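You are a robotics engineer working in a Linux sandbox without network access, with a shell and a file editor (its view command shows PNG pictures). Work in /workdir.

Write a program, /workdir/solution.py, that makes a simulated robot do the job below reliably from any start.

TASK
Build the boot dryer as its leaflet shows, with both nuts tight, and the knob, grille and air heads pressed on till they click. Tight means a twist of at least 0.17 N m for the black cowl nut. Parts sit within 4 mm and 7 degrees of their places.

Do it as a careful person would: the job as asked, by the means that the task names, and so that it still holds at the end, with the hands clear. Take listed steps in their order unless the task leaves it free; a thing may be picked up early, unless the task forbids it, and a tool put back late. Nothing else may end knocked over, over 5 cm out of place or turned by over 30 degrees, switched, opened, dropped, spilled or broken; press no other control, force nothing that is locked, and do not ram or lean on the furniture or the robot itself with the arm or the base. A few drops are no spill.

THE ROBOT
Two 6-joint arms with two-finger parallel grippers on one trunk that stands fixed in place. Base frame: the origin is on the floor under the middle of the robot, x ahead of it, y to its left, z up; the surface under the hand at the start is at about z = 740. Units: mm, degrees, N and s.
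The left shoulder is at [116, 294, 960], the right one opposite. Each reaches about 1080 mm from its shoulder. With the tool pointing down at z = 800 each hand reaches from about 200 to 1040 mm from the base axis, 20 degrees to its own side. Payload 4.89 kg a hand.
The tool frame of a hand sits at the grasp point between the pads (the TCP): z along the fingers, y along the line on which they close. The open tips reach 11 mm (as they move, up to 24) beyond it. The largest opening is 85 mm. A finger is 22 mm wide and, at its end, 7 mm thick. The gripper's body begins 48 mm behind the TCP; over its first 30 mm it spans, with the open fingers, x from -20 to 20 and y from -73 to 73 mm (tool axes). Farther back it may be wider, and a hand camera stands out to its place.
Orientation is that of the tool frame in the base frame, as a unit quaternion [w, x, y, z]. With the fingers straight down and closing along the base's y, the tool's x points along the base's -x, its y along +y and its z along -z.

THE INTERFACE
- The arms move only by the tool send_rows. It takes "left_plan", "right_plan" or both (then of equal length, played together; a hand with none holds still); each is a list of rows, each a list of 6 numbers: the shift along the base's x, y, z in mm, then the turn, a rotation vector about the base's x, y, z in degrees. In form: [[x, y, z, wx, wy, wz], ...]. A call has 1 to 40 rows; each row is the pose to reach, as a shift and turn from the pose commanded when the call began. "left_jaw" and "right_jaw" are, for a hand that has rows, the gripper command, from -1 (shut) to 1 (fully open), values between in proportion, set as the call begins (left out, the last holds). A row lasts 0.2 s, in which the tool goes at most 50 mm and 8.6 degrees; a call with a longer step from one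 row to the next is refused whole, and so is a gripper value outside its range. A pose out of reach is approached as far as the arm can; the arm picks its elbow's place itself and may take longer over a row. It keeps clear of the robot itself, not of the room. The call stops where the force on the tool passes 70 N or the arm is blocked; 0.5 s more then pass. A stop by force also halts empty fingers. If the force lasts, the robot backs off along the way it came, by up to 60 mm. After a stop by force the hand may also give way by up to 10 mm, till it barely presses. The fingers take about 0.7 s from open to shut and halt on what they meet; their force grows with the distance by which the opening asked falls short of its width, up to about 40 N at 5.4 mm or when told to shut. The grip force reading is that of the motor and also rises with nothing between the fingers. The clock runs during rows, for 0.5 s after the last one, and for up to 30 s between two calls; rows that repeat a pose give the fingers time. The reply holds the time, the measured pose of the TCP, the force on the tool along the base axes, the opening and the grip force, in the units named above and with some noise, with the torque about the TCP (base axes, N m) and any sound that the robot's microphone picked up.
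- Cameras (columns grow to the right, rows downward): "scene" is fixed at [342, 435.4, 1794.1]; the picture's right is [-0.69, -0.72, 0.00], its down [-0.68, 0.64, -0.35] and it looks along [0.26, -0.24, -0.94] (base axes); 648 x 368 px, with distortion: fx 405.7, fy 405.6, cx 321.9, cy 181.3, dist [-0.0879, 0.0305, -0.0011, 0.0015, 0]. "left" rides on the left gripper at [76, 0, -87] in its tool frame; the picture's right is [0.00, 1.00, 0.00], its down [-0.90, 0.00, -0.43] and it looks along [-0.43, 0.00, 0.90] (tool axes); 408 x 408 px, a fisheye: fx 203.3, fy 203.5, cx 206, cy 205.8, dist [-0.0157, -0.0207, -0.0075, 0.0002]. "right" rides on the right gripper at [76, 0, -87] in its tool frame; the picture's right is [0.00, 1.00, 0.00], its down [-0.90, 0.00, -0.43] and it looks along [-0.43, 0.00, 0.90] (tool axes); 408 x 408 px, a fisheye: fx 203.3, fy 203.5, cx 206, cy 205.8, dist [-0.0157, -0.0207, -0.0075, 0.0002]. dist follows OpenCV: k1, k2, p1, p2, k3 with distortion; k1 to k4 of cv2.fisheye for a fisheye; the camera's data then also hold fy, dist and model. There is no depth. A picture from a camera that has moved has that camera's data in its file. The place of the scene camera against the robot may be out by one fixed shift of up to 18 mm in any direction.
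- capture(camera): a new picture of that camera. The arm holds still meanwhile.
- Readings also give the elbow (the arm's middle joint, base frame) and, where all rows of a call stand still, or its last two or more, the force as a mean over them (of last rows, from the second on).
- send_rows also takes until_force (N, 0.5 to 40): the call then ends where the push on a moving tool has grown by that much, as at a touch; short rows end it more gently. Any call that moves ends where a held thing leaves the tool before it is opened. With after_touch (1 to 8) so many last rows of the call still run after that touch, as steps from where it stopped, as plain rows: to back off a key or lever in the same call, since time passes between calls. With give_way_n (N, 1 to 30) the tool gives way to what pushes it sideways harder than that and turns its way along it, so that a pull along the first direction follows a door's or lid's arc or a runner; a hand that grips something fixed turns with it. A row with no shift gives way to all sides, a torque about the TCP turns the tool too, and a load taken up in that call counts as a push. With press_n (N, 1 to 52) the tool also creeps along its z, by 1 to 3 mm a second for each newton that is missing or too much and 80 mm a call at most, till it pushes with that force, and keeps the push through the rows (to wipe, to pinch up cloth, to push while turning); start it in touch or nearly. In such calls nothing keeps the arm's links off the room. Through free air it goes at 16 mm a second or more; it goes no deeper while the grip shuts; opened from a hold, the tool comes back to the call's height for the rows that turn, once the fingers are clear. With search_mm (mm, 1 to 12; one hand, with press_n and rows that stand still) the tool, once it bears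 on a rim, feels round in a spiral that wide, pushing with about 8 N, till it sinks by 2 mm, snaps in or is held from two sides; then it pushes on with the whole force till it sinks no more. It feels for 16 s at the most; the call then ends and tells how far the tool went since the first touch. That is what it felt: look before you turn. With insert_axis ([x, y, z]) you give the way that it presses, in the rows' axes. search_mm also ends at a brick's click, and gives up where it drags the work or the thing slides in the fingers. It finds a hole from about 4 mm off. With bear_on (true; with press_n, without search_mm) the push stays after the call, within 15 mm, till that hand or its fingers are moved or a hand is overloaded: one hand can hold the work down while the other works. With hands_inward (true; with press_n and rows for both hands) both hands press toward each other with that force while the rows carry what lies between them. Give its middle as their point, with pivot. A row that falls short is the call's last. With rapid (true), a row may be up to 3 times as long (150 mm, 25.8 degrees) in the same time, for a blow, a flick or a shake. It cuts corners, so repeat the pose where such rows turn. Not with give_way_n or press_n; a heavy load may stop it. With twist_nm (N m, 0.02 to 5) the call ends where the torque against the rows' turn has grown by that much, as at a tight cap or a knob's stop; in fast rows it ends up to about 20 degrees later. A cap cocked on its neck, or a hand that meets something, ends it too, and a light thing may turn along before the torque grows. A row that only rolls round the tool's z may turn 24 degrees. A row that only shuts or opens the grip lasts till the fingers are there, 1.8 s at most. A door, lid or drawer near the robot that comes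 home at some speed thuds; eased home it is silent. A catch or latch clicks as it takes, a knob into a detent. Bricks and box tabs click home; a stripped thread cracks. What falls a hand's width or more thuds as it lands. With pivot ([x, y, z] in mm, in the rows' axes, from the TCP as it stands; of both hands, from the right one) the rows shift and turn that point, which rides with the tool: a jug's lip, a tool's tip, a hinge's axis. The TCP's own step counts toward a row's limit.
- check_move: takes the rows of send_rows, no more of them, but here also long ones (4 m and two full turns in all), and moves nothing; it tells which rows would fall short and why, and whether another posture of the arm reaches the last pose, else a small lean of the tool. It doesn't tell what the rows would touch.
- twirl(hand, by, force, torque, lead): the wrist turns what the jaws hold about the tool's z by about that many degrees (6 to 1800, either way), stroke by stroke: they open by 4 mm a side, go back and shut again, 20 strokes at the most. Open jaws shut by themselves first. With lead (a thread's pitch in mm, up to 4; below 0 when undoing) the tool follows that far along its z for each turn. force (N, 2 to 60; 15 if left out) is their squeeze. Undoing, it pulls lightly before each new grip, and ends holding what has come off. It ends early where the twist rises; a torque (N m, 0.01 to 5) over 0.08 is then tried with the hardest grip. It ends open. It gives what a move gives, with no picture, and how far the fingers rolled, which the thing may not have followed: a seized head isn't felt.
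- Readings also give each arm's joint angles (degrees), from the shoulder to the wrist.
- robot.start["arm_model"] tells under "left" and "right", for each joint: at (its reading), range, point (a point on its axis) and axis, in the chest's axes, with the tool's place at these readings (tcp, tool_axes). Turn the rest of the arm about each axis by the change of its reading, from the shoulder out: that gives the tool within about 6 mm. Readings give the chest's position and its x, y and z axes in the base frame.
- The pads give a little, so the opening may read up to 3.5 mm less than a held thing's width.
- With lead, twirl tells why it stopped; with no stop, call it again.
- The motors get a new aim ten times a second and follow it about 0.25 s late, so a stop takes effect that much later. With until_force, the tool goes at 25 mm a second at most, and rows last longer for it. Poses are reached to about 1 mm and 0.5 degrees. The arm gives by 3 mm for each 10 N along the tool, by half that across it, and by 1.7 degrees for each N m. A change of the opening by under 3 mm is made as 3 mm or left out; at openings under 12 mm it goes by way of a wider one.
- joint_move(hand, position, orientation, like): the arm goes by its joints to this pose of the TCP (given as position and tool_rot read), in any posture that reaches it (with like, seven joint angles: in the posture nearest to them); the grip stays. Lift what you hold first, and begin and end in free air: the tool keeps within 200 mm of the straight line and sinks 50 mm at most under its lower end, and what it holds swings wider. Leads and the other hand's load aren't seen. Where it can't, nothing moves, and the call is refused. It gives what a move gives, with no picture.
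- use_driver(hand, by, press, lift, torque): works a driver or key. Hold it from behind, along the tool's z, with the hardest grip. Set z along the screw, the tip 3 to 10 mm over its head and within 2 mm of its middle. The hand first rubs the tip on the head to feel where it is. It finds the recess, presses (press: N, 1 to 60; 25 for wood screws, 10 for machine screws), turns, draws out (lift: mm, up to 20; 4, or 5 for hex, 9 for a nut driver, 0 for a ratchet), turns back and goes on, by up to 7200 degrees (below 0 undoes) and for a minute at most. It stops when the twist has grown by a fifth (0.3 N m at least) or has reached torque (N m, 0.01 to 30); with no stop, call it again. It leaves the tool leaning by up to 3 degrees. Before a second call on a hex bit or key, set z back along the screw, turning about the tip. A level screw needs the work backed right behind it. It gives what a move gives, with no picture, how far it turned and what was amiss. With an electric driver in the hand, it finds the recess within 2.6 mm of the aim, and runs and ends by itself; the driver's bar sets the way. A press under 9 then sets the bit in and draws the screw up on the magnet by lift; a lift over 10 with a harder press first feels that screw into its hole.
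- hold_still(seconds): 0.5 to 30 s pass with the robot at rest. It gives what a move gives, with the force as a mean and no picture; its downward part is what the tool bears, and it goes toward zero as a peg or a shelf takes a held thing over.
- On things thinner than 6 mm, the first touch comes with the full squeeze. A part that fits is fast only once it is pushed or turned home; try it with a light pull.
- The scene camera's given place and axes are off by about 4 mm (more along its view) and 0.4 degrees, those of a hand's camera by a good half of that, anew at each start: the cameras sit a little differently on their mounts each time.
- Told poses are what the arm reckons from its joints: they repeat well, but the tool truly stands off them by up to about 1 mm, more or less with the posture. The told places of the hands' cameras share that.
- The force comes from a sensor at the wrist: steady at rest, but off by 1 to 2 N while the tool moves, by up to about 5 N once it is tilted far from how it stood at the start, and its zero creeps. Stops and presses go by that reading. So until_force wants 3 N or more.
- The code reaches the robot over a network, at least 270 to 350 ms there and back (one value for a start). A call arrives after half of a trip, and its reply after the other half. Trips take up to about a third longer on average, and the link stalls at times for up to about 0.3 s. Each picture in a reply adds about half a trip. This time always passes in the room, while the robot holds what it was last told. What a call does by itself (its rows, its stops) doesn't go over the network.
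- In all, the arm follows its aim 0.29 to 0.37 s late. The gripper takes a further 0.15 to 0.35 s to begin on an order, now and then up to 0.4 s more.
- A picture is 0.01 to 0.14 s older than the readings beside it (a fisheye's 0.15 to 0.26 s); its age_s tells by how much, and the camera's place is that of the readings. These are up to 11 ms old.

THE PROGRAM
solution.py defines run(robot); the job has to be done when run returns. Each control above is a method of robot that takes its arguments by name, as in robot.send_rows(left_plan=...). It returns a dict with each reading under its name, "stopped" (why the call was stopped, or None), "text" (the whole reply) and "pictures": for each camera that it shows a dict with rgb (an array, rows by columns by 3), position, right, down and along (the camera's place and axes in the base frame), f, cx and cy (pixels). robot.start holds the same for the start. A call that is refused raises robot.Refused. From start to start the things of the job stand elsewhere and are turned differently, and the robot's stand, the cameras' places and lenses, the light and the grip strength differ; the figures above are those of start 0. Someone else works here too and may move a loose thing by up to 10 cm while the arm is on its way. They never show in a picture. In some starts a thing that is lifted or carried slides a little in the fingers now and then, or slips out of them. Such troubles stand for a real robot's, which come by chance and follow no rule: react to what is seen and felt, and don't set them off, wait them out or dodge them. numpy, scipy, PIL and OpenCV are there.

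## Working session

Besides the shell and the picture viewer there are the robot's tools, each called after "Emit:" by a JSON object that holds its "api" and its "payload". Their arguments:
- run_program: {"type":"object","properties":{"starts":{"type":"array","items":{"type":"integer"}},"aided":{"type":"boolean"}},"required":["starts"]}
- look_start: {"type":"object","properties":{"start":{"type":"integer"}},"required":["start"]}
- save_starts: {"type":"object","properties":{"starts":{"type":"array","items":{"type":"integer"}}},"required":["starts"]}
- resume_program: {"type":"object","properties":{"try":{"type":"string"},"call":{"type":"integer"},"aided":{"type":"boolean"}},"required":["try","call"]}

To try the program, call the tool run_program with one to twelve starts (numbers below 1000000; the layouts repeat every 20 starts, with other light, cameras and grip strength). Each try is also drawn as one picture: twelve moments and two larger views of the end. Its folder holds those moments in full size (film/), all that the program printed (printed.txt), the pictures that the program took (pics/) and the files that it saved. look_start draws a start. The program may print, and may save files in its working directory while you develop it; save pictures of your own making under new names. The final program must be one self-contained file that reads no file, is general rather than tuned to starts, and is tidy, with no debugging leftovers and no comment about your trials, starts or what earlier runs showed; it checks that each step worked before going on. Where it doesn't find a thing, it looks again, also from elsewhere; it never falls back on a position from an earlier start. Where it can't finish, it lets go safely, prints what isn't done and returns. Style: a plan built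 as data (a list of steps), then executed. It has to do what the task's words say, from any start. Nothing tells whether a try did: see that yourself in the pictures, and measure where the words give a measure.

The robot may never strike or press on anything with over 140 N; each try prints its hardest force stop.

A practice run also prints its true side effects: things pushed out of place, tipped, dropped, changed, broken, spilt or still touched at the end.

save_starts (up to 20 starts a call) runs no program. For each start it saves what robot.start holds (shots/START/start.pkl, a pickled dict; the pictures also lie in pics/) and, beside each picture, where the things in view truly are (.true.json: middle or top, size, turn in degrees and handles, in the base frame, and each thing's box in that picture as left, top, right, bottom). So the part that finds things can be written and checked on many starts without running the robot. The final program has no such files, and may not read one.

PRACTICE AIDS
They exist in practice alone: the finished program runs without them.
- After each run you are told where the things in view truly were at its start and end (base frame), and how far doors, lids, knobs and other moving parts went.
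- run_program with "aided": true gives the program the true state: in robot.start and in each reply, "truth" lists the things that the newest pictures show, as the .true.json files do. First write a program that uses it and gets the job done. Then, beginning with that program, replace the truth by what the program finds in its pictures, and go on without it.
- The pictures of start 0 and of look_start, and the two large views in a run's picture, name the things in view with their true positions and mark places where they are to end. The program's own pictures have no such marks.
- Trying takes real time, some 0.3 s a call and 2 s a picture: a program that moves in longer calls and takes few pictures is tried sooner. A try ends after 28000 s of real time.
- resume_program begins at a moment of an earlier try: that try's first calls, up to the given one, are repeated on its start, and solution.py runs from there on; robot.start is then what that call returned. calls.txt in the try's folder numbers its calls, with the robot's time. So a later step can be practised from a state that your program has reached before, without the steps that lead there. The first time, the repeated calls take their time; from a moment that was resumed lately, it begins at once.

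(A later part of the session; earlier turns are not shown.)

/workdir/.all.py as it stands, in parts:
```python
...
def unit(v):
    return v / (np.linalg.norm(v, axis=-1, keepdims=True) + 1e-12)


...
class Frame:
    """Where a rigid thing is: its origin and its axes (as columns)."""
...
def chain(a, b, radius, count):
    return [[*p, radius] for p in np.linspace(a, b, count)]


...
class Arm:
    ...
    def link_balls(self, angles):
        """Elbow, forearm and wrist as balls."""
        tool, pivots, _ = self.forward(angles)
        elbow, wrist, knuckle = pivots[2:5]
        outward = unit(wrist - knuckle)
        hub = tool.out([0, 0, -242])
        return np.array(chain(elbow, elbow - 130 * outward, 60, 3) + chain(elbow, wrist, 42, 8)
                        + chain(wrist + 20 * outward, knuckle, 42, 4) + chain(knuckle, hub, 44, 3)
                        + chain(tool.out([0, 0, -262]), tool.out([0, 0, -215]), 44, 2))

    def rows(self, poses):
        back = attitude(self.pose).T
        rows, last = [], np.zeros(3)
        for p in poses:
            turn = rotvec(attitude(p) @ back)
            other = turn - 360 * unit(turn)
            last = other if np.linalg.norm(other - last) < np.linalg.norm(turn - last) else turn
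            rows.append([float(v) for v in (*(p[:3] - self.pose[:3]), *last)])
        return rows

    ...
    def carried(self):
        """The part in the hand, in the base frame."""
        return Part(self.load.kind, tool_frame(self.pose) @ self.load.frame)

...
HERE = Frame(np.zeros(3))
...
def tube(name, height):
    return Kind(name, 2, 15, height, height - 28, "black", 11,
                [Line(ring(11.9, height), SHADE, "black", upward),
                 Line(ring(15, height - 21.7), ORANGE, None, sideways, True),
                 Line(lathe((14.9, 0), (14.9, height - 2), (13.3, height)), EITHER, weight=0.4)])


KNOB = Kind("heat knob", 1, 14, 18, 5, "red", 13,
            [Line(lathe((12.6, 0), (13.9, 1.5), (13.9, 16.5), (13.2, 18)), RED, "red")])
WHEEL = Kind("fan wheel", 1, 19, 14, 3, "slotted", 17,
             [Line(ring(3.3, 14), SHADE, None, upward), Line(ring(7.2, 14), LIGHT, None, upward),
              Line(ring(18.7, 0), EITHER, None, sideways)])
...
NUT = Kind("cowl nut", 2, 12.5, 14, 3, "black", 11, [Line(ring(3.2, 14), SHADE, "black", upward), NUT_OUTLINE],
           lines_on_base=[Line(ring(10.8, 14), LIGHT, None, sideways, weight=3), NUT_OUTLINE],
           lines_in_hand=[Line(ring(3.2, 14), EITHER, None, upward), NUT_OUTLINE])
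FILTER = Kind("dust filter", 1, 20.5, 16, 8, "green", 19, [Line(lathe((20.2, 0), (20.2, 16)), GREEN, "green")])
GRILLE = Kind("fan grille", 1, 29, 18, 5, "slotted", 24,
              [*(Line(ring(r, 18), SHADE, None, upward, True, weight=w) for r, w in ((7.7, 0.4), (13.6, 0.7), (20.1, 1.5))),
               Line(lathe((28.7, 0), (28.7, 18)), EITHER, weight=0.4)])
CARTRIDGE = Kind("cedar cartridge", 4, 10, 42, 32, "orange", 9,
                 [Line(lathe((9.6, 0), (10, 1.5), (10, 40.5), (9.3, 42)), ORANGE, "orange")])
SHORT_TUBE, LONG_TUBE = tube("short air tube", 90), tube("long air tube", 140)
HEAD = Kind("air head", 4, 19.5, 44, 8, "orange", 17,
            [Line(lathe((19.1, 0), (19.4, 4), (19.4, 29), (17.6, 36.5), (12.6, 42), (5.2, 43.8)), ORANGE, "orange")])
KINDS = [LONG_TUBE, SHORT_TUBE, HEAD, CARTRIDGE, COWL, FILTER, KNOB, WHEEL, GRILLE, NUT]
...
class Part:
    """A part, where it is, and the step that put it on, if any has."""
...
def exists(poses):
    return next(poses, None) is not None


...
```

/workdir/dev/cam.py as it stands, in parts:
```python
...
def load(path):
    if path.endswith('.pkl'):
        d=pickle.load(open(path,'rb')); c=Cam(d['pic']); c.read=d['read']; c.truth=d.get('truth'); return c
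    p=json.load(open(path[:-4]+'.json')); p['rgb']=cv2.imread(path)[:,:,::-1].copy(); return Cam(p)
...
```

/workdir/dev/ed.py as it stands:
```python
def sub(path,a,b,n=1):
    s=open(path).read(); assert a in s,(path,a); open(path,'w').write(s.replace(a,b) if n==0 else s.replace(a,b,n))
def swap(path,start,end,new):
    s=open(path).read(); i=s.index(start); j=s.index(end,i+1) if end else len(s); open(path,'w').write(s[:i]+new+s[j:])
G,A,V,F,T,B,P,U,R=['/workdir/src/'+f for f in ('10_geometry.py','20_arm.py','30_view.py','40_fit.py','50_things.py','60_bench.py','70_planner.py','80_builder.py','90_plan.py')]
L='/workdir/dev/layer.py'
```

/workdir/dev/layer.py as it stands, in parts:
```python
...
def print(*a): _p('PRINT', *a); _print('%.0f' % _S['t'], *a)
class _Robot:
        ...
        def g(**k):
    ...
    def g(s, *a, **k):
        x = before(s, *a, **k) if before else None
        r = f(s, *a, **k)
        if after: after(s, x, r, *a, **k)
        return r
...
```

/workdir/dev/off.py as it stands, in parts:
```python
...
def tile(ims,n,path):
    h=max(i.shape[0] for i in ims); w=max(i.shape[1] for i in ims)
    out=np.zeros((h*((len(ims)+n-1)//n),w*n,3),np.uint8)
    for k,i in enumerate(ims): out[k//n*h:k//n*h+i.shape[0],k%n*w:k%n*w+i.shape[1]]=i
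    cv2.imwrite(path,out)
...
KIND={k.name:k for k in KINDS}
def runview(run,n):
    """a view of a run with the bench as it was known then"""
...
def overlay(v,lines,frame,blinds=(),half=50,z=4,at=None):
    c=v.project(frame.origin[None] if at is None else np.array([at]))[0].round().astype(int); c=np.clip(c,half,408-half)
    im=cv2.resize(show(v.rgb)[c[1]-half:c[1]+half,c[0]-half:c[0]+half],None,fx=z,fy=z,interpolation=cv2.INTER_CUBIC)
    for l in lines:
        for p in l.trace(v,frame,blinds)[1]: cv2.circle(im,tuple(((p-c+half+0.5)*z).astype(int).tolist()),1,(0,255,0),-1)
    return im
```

View /workdir/pics/arms.png

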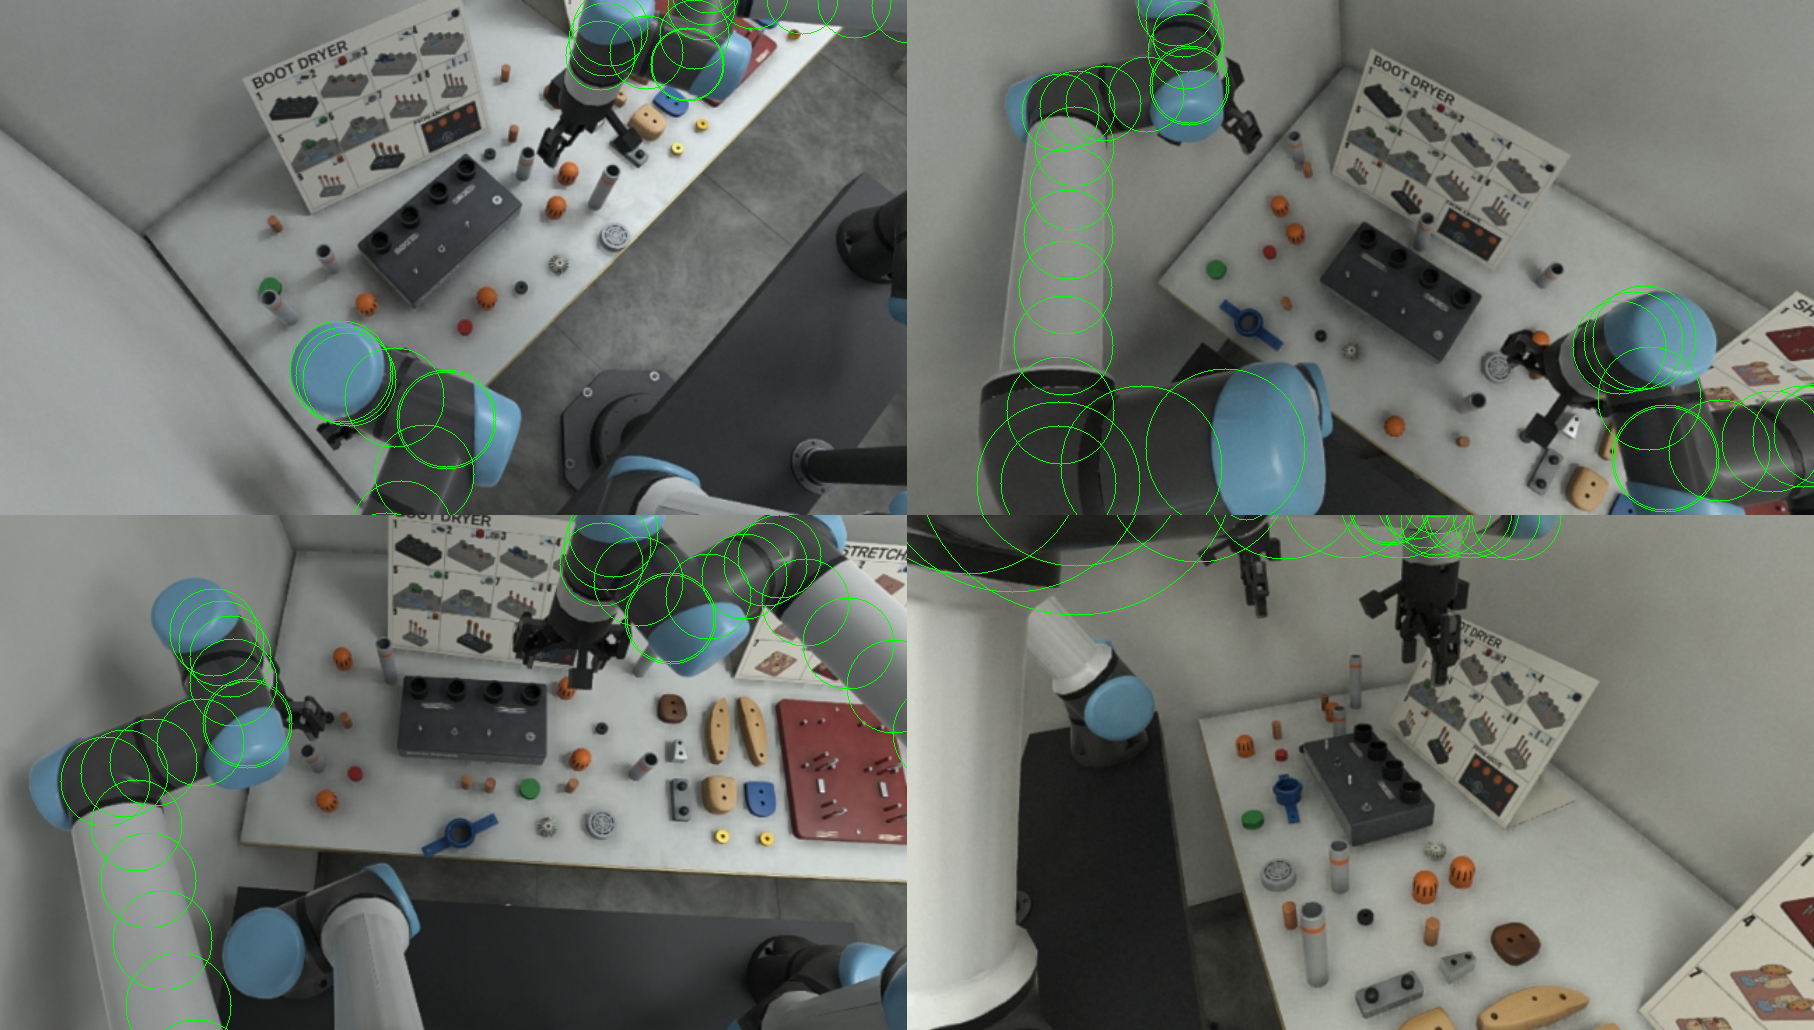

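```bash
cd /workdir && cat > dev/e8.py <<'E'
exec(open('/workdir/dev/ed.py').read())
swap(A,'        outward = unit(wrist - knuckle)','    def rows(', '''        hub = tool.out([0, 0, -242])
        outward, backward = unit(wrist - knuckle), unit(knuckle - hub)
        caps = [[*p, 47] for p in (wrist + 40 * outward, knuckle + 40 * backward, tool.out([0, 0, -282]))]
        return np.array(chain(elbow, elbow - 130 * outward, 60, 3) + chain(elbow, wrist, 42, 8) + caps
                        + chain(wrist, knuckle, 42, 4) + chain(knuckle, hub, 44, 3) + [[*tool.out([0, 0, -215]), 44]])

''')
E
python dev/e8.py; cat > dev/lab.py <<'E'
exec(open('/workdir/dev/off.py').read())
np.set_printoptions(suppress=True,precision=2,linewidth=200)
def labelled(runs=('016_start102','016_start109','016_start111','016_start118')):
    """groups of views of one laid part: (run, kind, frame, [view numbers])"""
    out={}
    for run in runs:
        for l in open(f'/workdir/runs/{run}/labels.txt'):
            n,name,o,x=eval(l); out.setdefault((run,name,tuple(o)),(run,KIND[name],Frame(np.array(o),np.array(x)),[]))[3].append(n)
    return list(out.values())
def true_of(views,part):
    T=[t for v in views for t in (v.truth or []) if t['name'].endswith(part.kind.name)]
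    return min(T,key=lambda t:math.dist(t['centre'],part.middle)) if T else None
E
cat > dev/t38.py <<'E'
exec(open('/workdir/dev/lab.py').read())
G=labelled(); 
for kinds,name in (((NUT,KNOB,FILTER),'a'),((WHEEL,GRILLE),'b'),((HEAD,LONG_TUBE,CARTRIDGE),'c')):
    ims=[]
    for run,kind,fr,ns in sorted(G,key=lambda g:(KINDS.index(g[1]),round(g[2].tilt))):
        if kind not in kinds: continue
        vs=[runview(run,n) for n in ns]; part=Part(kind,fr); t=true_of(vs,part)
        print(run,kind.name,round(fr.tilt),ns,part.middle,t and (t['centre'],t.get('tilt'),t.get('yaw')))
        for v in (vs+vs)[:4]:
            im=overlay(v,[],fr,half=35 if kind.height<50 else 70,z=3 if kind.height<50 else 1.5,at=t['centre'] if t else part.middle)
            cv2.putText(im,f'{run[-3:]} {v.n} t{t and t.get("tilt")}',(2,12),0,0.45,(255,0,255),1); ims.append(im)
    tile(ims,8,f'/workdir/pics/lab_{name}.png')
E
python dev/t38.py; grep -c . runs/016*/labels.txt; grep -h "trouble" runs/016*/log.txt
```

```text
016_start102 dust filter 90 [73, 74, 75, 76] [ 538.64 -230.36  760.5 ] ([539.0, -230.0, 760.0], 90, -75.0)
016_start118 dust filter 90 [69, 70, 71, 72] [445.21 253.52 760.5 ] ([442.0, 253.0, 760.0], 90, -165.0)
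016_start118 dust filter 180 [76, 77, 78, 79] [701.5  -3.1 748. ] ([702.0, -3.0, 748.0], 180, -27.0)
016_start102 heat knob 90 [27, 28, 29, 30] [442.71 -70.5  754.  ] ([446.0, -69.0, 754.0], 90, 15.0)
016_start109 heat knob 90 [32, 33, 34, 35] [377.13 -34.96 754.  ] None
016_start111 heat knob 90 [32, 33, 34, 35] [410.34 332.09 754.  ] None
016_start102 heat knob 180 [34, 35, 36, 37] [410.6 378.1 749. ] ([411.0, 378.0, 749.0], 180, 63.0)
016_start109 heat knob 180 [39, 40, 41, 42] [600.5  -1.9 749. ] None
016_start111 heat knob 180 [39, 40, 41, 42] [409.6 332.1 749. ] None
016_start102 cowl nut 90 [15, 16, 17, 18] [ 507.38 -165.87  752.5 ] ([509.0, -166.0, 753.0], 90, 14.0)
016_start109 cowl nut 90 [15, 16, 17, 18] [408.91 285.84 752.5 ] ([409.0, 287.0, 752.0], 90, 16.0)
016_start111 cowl nut 90 [15, 16, 17, 18] [377.66 -51.95 752.5 ] ([375.0, -53.0, 753.0], 90, 16.0)
016_start109 cowl nut 180 [22, 23, 24, 25] [409. 286. 747.] None
016_start111 cowl nut 180 [22, 23, 24, 25] [538.  -20.2 747. ] None
016_start102 fan wheel 90 [44, 45, 46, 47] [442.36 -70.49 759.  ] ([451.0, -101.0, 759.0], 90, -75.0)
016_start118 fan wheel 90 [35, 36, 37, 38] [477.85  61.46 759.  ] ([474.0, 50.0, 759.0], 90, 74.0)
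016_start118 fan wheel 180 [42, 43, 44, 45] [702.4 509.8 747. ] ([703.0, 508.0, 747.0], 180, 31.0)
016_start102 fan grille 90 [56, 57, 58, 59] [ 378.31 -134.1   769.  ] ([376.0, -134.0, 769.0], 90, -15.0)
016_start118 fan grille 90 [52, 53, 54, 55] [573.13 -34.48 769.  ] ([570.0, -34.0, 769.0], 90, -15.0)
016_start102 fan grille 180 [63, 64, 65, 66] [ 378.5 -133.3  749. ] ([378.0, -133.0, 749.0], 180, -77.0)
016_start118 fan grille 180 [59, 60, 61, 62] [573.2 -34.9 749. ] ([574.0, -35.0, 749.0], 180, -18.0)
016_start102 air head 90 [85, 86, 87, 88] [378.53 249.25 759.5 ] ([377.0, 250.0, 759.0], 91, 133.0)
016_start118 air head 90 [86, 87, 88, 89] [477.68  -2.13 759.5 ] ([521.0, 447.0, 762.0], 0, 79.0)
016_start118 cedar cartridge 90 [111, 112, 113, 114] [477.74 316.66 750.  ] ([478.0, 317.0, 750.0], 90, 135.0)
runs/016_start102/labels.txt:32
runs/016_start109/labels.txt:16
runs/016_start111/labels.txt:16
runs/016_start118/labels.txt:32
   156 #85 PRINT trouble cowl nut the hand met something on its way down to the cowl nut
   442 #233 PRINT trouble fan wheel the fingers did not close on the fan wheel
   720 #376 PRINT trouble dust filter the hand met something on its way down to the dust filter
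  1003 #531 PRINT trouble cedar cartridge the cedar cartridge slipped out of the fingers
   414 #224 PRINT trouble fan wheel the fan wheel slipped out of the fingers
   394 #207 PRINT trouble fan wheel the fan wheel slipped out of the fingers
    58 #35 PRINT trouble cowl nut the fingers did not close on the cowl nut
```

View /workdir/pics/lab_a.png

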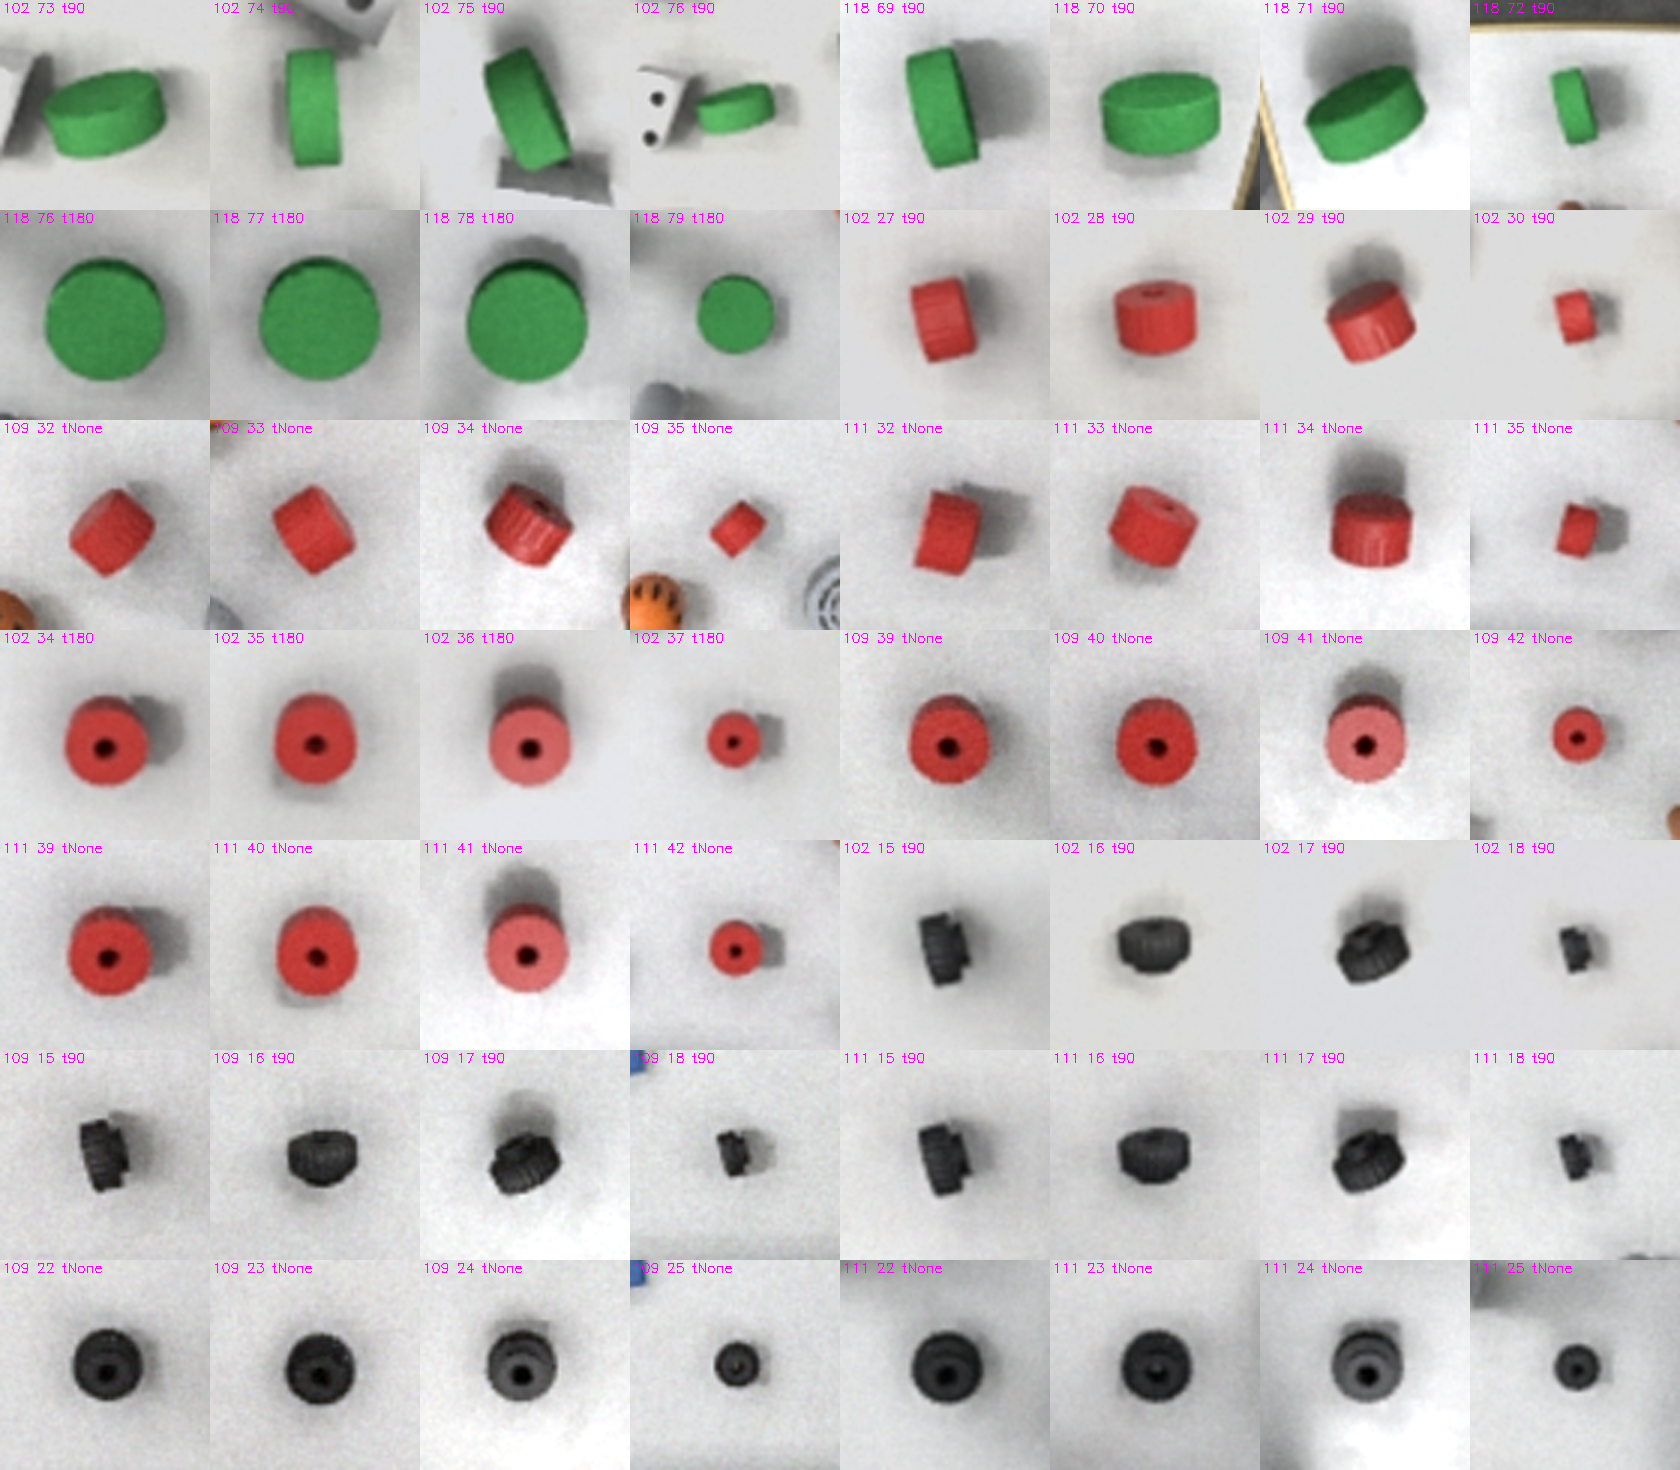

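View /workdir/pics/lab_b.png

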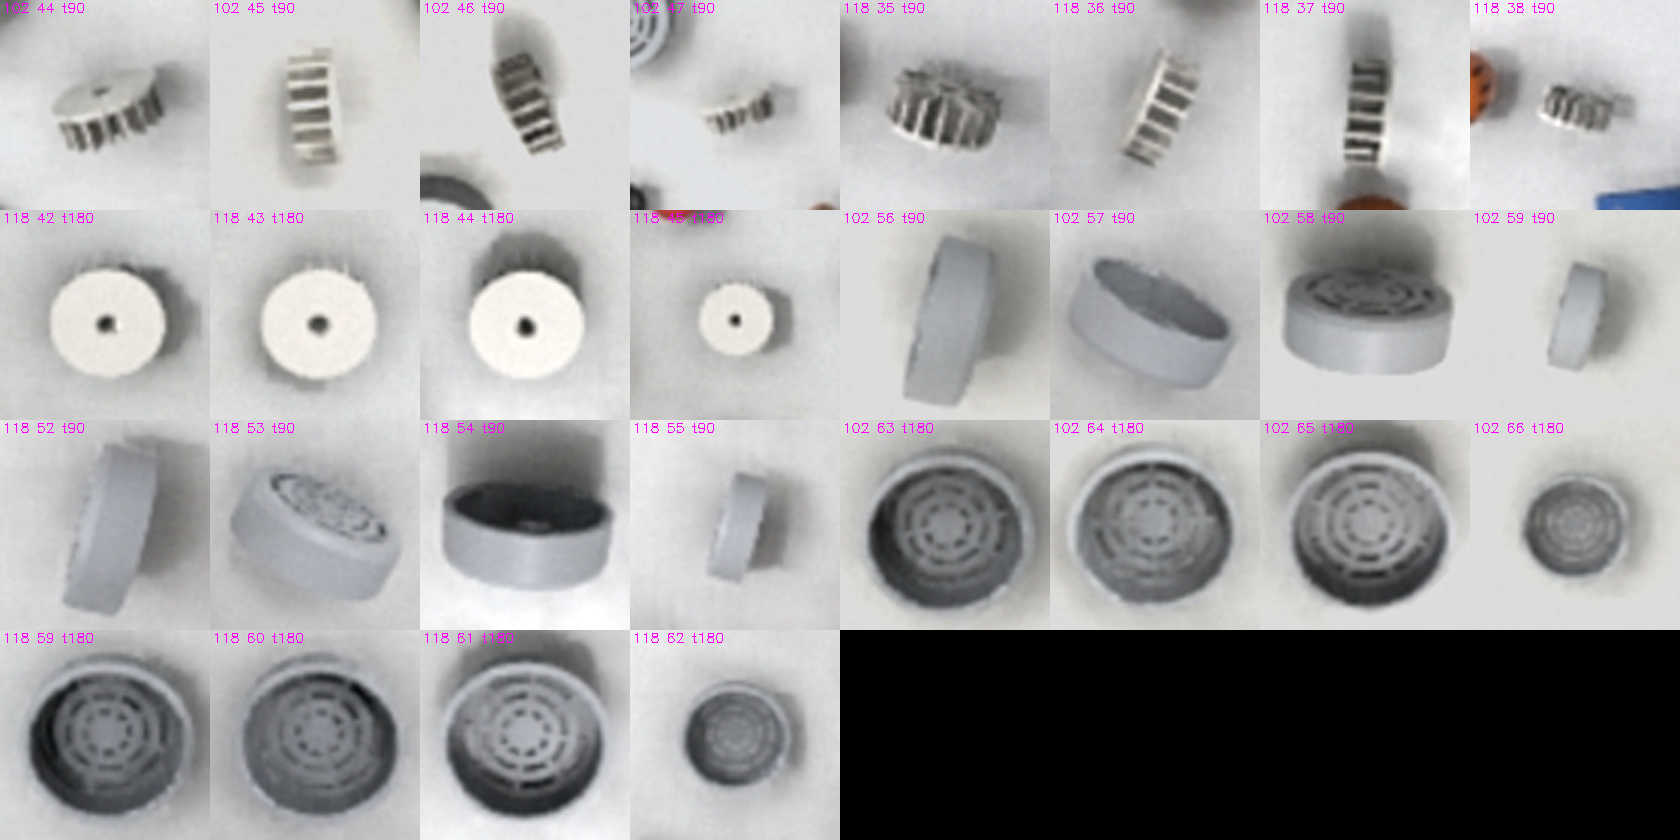

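View /workdir/pics/lab_c.png

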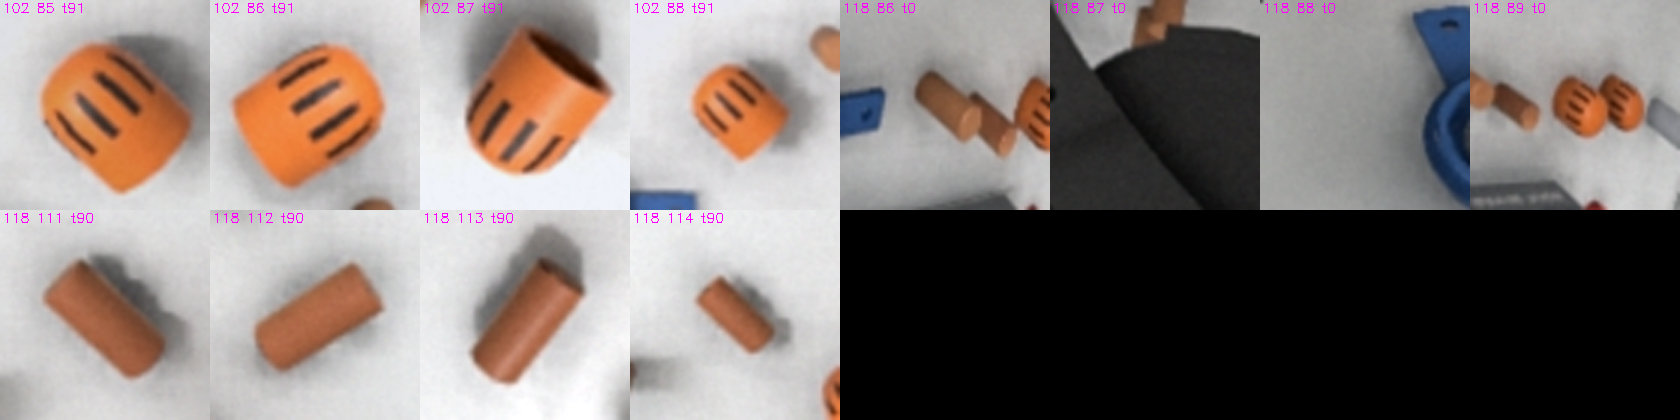

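```bash
cd /workdir && tail -12 runs/016_start109/log.txt | cut -c1-250; tail -12 runs/016_start111/log.txt | cut -c1-250;  tail -12 runs/016_start102/log.txt | cut -c1-250; tail -12 runs/016_start118/log.txt | cut -c1-250; head -12 runs/016_start118/log.txt | cut -c1-250
```

```text
  File "solution.py", line 1610, in _run
    B.pick(part, 45); B.put_down(); part = B.bench.parts[-1]
                      ~~~~~~~~~~^^
  File "solution.py", line 1555, in g
    x = before(s, *a, **k) if before else None
        ~~~~~~^^^^^^^^^^^^
  File "solution.py", line 1568, in <lambda>
    _wrap(Builder, 'put_down', lambda s: _p('  put down', s.arm.load.kind.name), lambda s, x, r: _p('  laid', s.bench.parts[-1].middle, 'slope %.0f' % s.bench.parts[-1].frame.tilt, 'hand', s.arm.pose))
                                                          ^^^^^^^^^^^^^^^
AttributeError: 'NoneType' object has no attribute 'kind'

   427 #234 END cpu 22
  File "solution.py", line 1610, in _run
    B.pick(part, 45); B.put_down(); part = B.bench.parts[-1]
                      ~~~~~~~~~~^^
  File "solution.py", line 1555, in g
    x = before(s, *a, **k) if before else None
        ~~~~~~^^^^^^^^^^^^
  File "solution.py", line 1568, in <lambda>
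    _wrap(Builder, 'put_down', lambda s: _p('  put down', s.arm.load.kind.name), lambda s, x, r: _p('  laid', s.bench.parts[-1].middle, 'slope %.0f' % s.bench.parts[-1].frame.tilt, 'hand', s.arm.pose))
                                                          ^^^^^^^^^^^^^^^
AttributeError: 'NoneType' object has no attribute 'kind'

   409 #218 END cpu 14
   958 #513   pick True cedar cartridge [344.5 300.3 761. ] tilt 0 hand [345.1 300.  795.7 -15.3  -0.   -0.1] gap 20.0 true [-0.5 -0.3  0. ] t0
   958 #513   put down cedar cartridge
   973 #519      until_f=4 z 795.4 F [0.5, 0.4, 1.3] Mz 0.0 gap 20.0 | stopped in row 10 (left hand): touch | None {'hardest press of base, trunk or arm so far': '54 N'}
   973 #519     lower err [-1.  -0.5] -> [ 0.3 -0.   4.7]
   976 #521   laid [858.9 409.7 761. ] slope 0 hand [859.5 409.  865.8 -45.3  -0.4  -0.3]
   990 #528      until_f=5 z 791.3 F [-1.4, 0.9, -1.1] Mz -0.13 gap 32.5 | None | None {'hardest press of base, trunk or arm so far': '54 N'}
   990 #528     lower err [-0.2 -0.2] -> [0.3 0.3 0.2]
   992 #529   pick True cedar cartridge [858.9 409.7 761. ] tilt 180 hand [842.1 410.  791.4   0.    0.  -45.2] gap 20.0 true [0.1 0.3 0. ] t0
   992 #529   put down cedar cartridge
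  1003 #531       z 921.7 F [0.7, 0.0, -0.7] Mz -0.09 gap 0.0 | stopped in row 29 (left hand): the held thing left the tool | None {'hardest press of base, trunk or arm so far': '54 N'}
  1003 #531 PRINT trouble cedar cartridge the cedar cartridge slipped out of the fingers
  1006 #533 END cpu 42
   958 #526      until_f=4 z 795.4 F [0.2, 0.1, 0.5] Mz 0.0 gap 19.5 | stopped in row 8 (left hand): touch | None 
   958 #526     lower err [ 0.6 -0.3] -> [0.  0.3 5.1]
   961 #528   laid [476.7 316.7 761. ] slope 0 hand [476.8 317.3 865.2  15.1   0.3  -0.7]
   973 #535      until_f=5 z 787.9 F [2.0, -1.9, 1.1] Mz 0.3 gap 31.7 | None | None 
   973 #535     lower err [0.1 0.1] -> [0.1 0.3 0. ]
   975 #536   pick True cedar cartridge [476.7 316.7 761. ] tilt 180 hand [460.7 307.7 788.   30.   29.9 -51.9] gap 20.0 true [1.3 1.3 0. ] t0
   975 #536   put down cedar cartridge
   984 #541      until_f=4 z 769.9 F [-0.4, 0.9, 0.6] Mz 0.08 gap 20.0 | stopped in row 8 (left hand): touch | None 
   984 #541     lower err [ 0.2 -0. ] -> [0.1 0.1 6.6]
   987 #543   laid [477.8 316.7 750. ] slope 90 hand [497.  336.  840.3  45.1 -21.5  21.3]
  1021 #563 SHOT cedar cartridge slope 90 true [ 0.2  0.3 -0. ] t90
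  1021 #563 END cpu 61
    37 #28 survey [673.4 249.5 740.3] -0.0 mount [ 1.7  1.1  1.3  0.1 -0.  -0.1] missing []
    56 #34      until_f=5 z 766.1 F [0.0, 0.2, 0.5] Mz 0.01 gap 36.8 | None | None 
    56 #34     lower err [ 0. -0.] -> [-0.1  0.1 -0.3]
    58 #35 PRINT trouble cowl nut the fingers did not close on the cowl nut
    73 #44      until_f=5 z 768.3 F [-0.1, 0.5, 0.1] Mz 0.0 gap 40.0 | None | None 
    73 #44     lower err [ 0.5 -0.5] -> [0.  0.3 0.1]
    75 #45   pick True heat knob [597.4 536.1 749. ] tilt 0 hand [597.4 536.5 768.4  30.   -0.3   0.1] gap 27.5 true [0.6 0.9 0. ] t0
    75 #45   put down heat knob
    84 #51      until_f=4 z 768.1 F [0.4, -0.2, 0.5] Mz 0.0 gap 27.5 | stopped in row 9 (left hand): touch | None 
    84 #51     lower err [ 0.2 -0.2] -> [0.3 0.  4.7]
    87 #53   laid [669.1 478.  749. ] slope 0 hand [669.2 478.  838.4  44.9  -0.4   0.2]
   103 #60      until_f=5 z 767.1 F [0.7, -1.2, 0.5] Mz 0.09 gap 39.7 | None | None 
```

```bash
cd /workdir && grep -h -B3 -A1 "slipped" runs/01[3-6]*/log.txt | cut -c1-200 | grep -v "lower err" | head -60; cat dev/inhand.py; grep -n "slipped" runs/015_start119/log.txt runs/015_start117/log.txt; ls runs/015_start119/v*.pkl | tail -1;  ls runs/015_start117/v*.pkl | tail -1; cat > dev/t39.py <<'E'
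exec(open('/workdir/dev/lab.py').read())
ims=[]
for n in (111,112,113):
    v=runview('016_start118',n); ims.append(overlay(v,[],HERE,half=28,z=7,at=(478,317,750)))
for n in range(106,111):
    v=runview('016_start118',n)
    if v.arm.load: ims.append(overlay(v,[],HERE,half=49,z=4,at=v.arm.carried().middle))
tile(ims,4,'/workdir/pics/cart.png')
E
python dev/t39.py
```

```text
   123 #75   pick True fan wheel [ 612.5 -166.8  740. ] tilt 0 hand [ 612.3 -166.9  765.2   60.     0.1   -0.1] gap 37.9 true [0.5 0.8 0. ] t0
   125 #77       z 877.9 F [-0.4, 1.1, 1.0] Mz -0.02 gap 0.0 | stopped in row 4 (left hand): the held thing left the tool | None 
   125 #77 PRINT trouble: the fan wheel slipped out of the fingers
   128 #79   search ['fan wheel']
--
   127 #74   pick True fan cowl [540.2 391.  740. ] tilt 0 hand [540.4 391.  772.2   3.7   0.1   0. ] gap 57.6 true [-1.2 -0.   0. ] t0
   130 #76       z 898.6 F [-0.1, -0.2, -0.3] Mz 0.02 gap 12.4 | stopped in row 8 (left hand): the held thing left the tool | thud 
   130 #76 PRINT trouble: the fan cowl slipped out of the fingers
   133 #78   search ['fan cowl']
--
   663 #217   pick True cedar cartridge [ 613.4 -118.4  740. ] tilt 0 hand [ 612.9 -119.   795.6  -29.8    0.1   -0. ] gap 20.0 true [-1.4  0.4  0. ] t0
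   666 #219       z 928.3 F [0.4, -0.2, 0.1] Mz -0.01 gap 0.0 | stopped in row 8 (left hand): the held thing left the tool | thud 
   666 #219 PRINT trouble: the cedar cartridge slipped out of the fingers
   668 #220   search ['cedar cartridge']
--
   811 #273   pick True short air tube [684.8 543.2 740. ] tilt 0 hand [685.  539.9 827.8  90.1  15.3  -0.2] gap 29.6 true [ 0.2 -1.2  0. ] t0
   814 #275       z 993.9 F [-0.1, 0.1, 0.1] Mz -0.05 gap 0.0 | stopped in row 9 (left hand): the held thing left the tool | thud, thud 
   814 #275 PRINT trouble: the short air tube slipped out of the fingers
   816 #276   search ['short air tube']
--
   992 #529   pick True cedar cartridge [858.9 409.7 761. ] tilt 180 hand [842.1 410.  791.4   0.    0.  -45.2] gap 20.0 true [0.1 0.3 0. ] t0
   992 #529   put down cedar cartridge
  1003 #531       z 921.7 F [0.7, 0.0, -0.7] Mz -0.09 gap 0.0 | stopped in row 29 (left hand): the held thing left the tool | None {'hardest press of base, trunk or arm so far': '54 N'}
  1003 #531 PRINT trouble cedar cartridge the cedar cartridge slipped out of the fingers
  1006 #533 END cpu 42
--
   406 #222   pick True fan wheel [697.2 509.9 747. ] tilt 180 hand [692.5 509.2 767.6  14.6   5.7 -21.8] gap 37.1 true [-286.2 -126.9    0. ] t0
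   406 #222   put down fan wheel
   414 #224       z 876.9 F [0.4, -1.3, -0.2] Mz 0.04 gap 0.0 | stopped in row 14 (left hand): the held thing left the tool | None 
   414 #224 PRINT trouble fan wheel the fan wheel slipped out of the fingers
   421 #229   search ['fan wheel']
--
   392 #205   pick True fan wheel [ 371.4 -146.3  747. ] tilt 0 hand [ 371.1 -146.5  765.7    0.2    0.3   -0.1] gap 37.6 true [-0.4  0.3  0. ] t0
   392 #205   put down fan wheel
   394 #207       z 795.4 F [-0.6, -0.4, -0.9] Mz 0.01 gap 0.0 | stopped in row 6 (left hand): the held thing left the tool | None 
   394 #207 PRINT trouble fan wheel the fan wheel slipped out of the fingers
   403 #213   search ['fan wheel']
from off import *
import re
def inhand(runs):
    """first in-hand view after every pick"""
    out=[]
    for run in runs:
        fresh=False
        for f in sorted(glob.glob(f'/workdir/runs/{run}/v*.pkl')):
            d=pickle.load(open(f,'rb'))
            if d['load'] and not fresh: out.append((run,int(f[-7:-4])))
            fresh=bool(d['load'])
    return out
RUNS=[os.path.basename(r) for r in sorted(glob.glob('/workdir/runs/01[5-9]_*'))]
def measure(v,lines=None):
    a=v.arm; kind=a.load.kind; part=Part(kind,v.tool@a.load.frame); lines=lines or kind.lines
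    frame=fit([v],lines,part.frame,(1,0.3,2,0.3,2,3*bool(kind.arms)),(6,4,2,1.5),pivot=Frame(part.pinch,v.tool.axes))
    new=Part(kind,v.tool.inverse()@frame)
    return np.r_[new.pinch-a.load.pinch,rotvec(new.frame.axes@a.load.frame.axes.T),match([v],lines,frame)[0]],frame
if __name__=='__main__':
    np.set_printoptions(suppress=True,precision=1,linewidth=200)
    R={}
    for run,n in inhand(RUNS):
        v=runview(run,n); r,f=measure(v); k=v.arm.load.kind
        T=[t for t in v.truth or [] if t['name'].endswith(k.name)]; p=Part(k,v.tool@v.arm.load.frame)
        t=min(T,key=lambda t:math.dist(t['centre'],p.middle)) if T else None
        e=(np.array(t['centre'])-p.middle)@v.tool.axes if t and math.dist(t['centre'],p.middle)<20 else np.full(3,np.nan)
        R.setdefault(k.name,[]).append((run[4:],n,r,e,t and t.get('tilt')))
    for k,L in R.items():
        M=np.array([l[2] for l in L]); med=np.median(M,0)
        print(k,len(L),'median',med,'mad',1.5*np.median(np.abs(M-med),0),'min m %.2f'%M[:,6].min())
        for l in L:
            if (np.abs(l[2]-med)[:6]>(1.2,1,1.8,1,1.6,1.5)).any() or np.nanmax(np.abs(np.r_[l[3],0]))>2.6: print('     ',*l)
runs/015_start119/log.txt:154:   814 #275 PRINT trouble: the short air tube slipped out of the fingers
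runs/015_start117/log.txt:114:   666 #219 PRINT trouble: the cedar cartridge slipped out of the fingers
runs/015_start119/v112.pkl
runs/015_start117/v138.pkl
```

View /workdir/pics/cart.png

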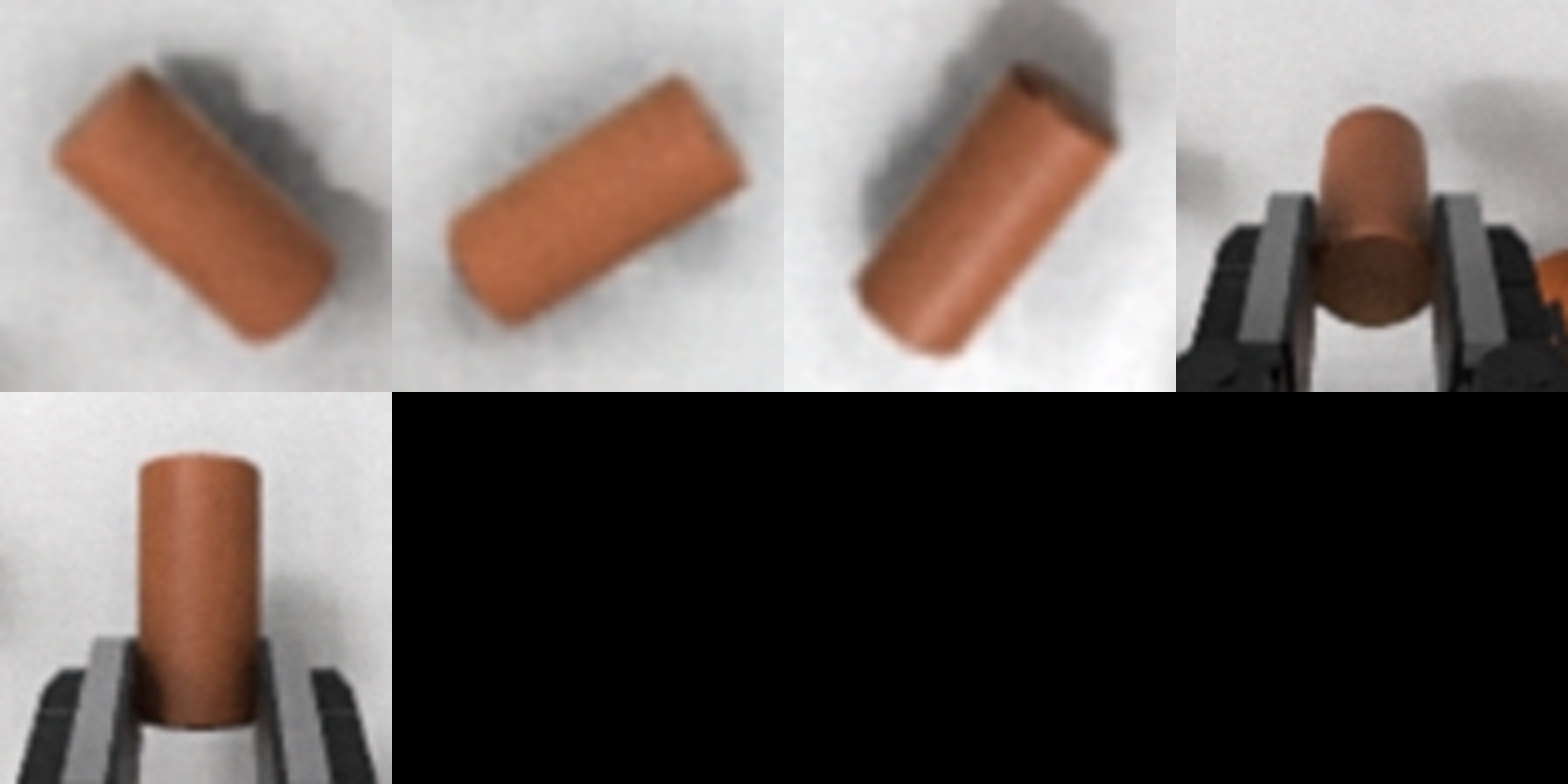

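```bash
cd /workdir && cat > dev/t40.py <<'E'
exec(open('/workdir/dev/lab.py').read())
ims=[]
for n in range(60,113):
    d=pickle.load(open(f'/workdir/runs/015_start119/v{n:03d}.pkl','rb'))
    if d['call']<275: continue
    v=runview('015_start119',n); T=[t for t in v.truth if 'short air' in t['name'] and t.get('tilt',0)>30]
    if T and len(ims)<8 :
        print(n,d['call'],T[0]['centre'],T[0]['tilt'],T[0]['yaw'],v.arm.pose); ims.append(overlay(v,[],HERE,half=50,z=4,at=T[0]['centre']))
k=0
for run in ('015_start100','015_start118','015_start101','015_start103'):
  for n in range(55,100):
    if not os.path.exists(f'/workdir/runs/{run}/v{n:03d}.pkl'): break
    d=pickle.load(open(f'/workdir/runs/{run}/v{n:03d}.pkl','rb'))
    if d['load'] and 'short' in d['load'][0]:
        v=runview(run,n); p=v.arm.carried(); print(run,n); ims.append(overlay(v,p.kind.lines,p.frame,half=66,z=3,at=p.frame.out([0,0,70]))); break
tile(ims,4,'/workdir/pics/tube.png')
E
python dev/t40.py
```

```text
60 282 [609.0, 586.0, 755.0] 90 -141.0 [ 603.1   419.2  1053.7    -0.11    0.34   -0.23]
61 285 [609.0, 586.0, 755.0] 90 -141.0 [ 672.8   260.7  1054.1    89.68   -0.08   -0.08]
62 288 [609.0, 586.0, 755.0] 90 -141.0 [ 682.7   200.   1053.9     0.46    0.23   -0.11]
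63 291 [609.0, 586.0, 755.0] 90 -141.0 [ 753.5   200.3  1053.8    -0.      0.    -19.81]
64 294 [609.0, 586.0, 755.0] 90 -141.0 [ 602.8   199.4  1054.3    -0.     -0.34   -0.23]
65 297 [609.0, 586.0, 755.0] 90 -141.0 [ 672.7   140.6  1054.1   -90.16    0.08    0.08]
66 300 [609.0, 586.0, 755.0] 90 -141.0 [ 753.9    20.   1053.8    -0.12    0.09  -20.04]
67 303 [609.0, 586.0, 755.0] 90 -141.0 [ 602.1     0.   1053.7    -0.11    0.      0.11]
015_start100 62
015_start118 58
015_start101 61
015_start103 59
```

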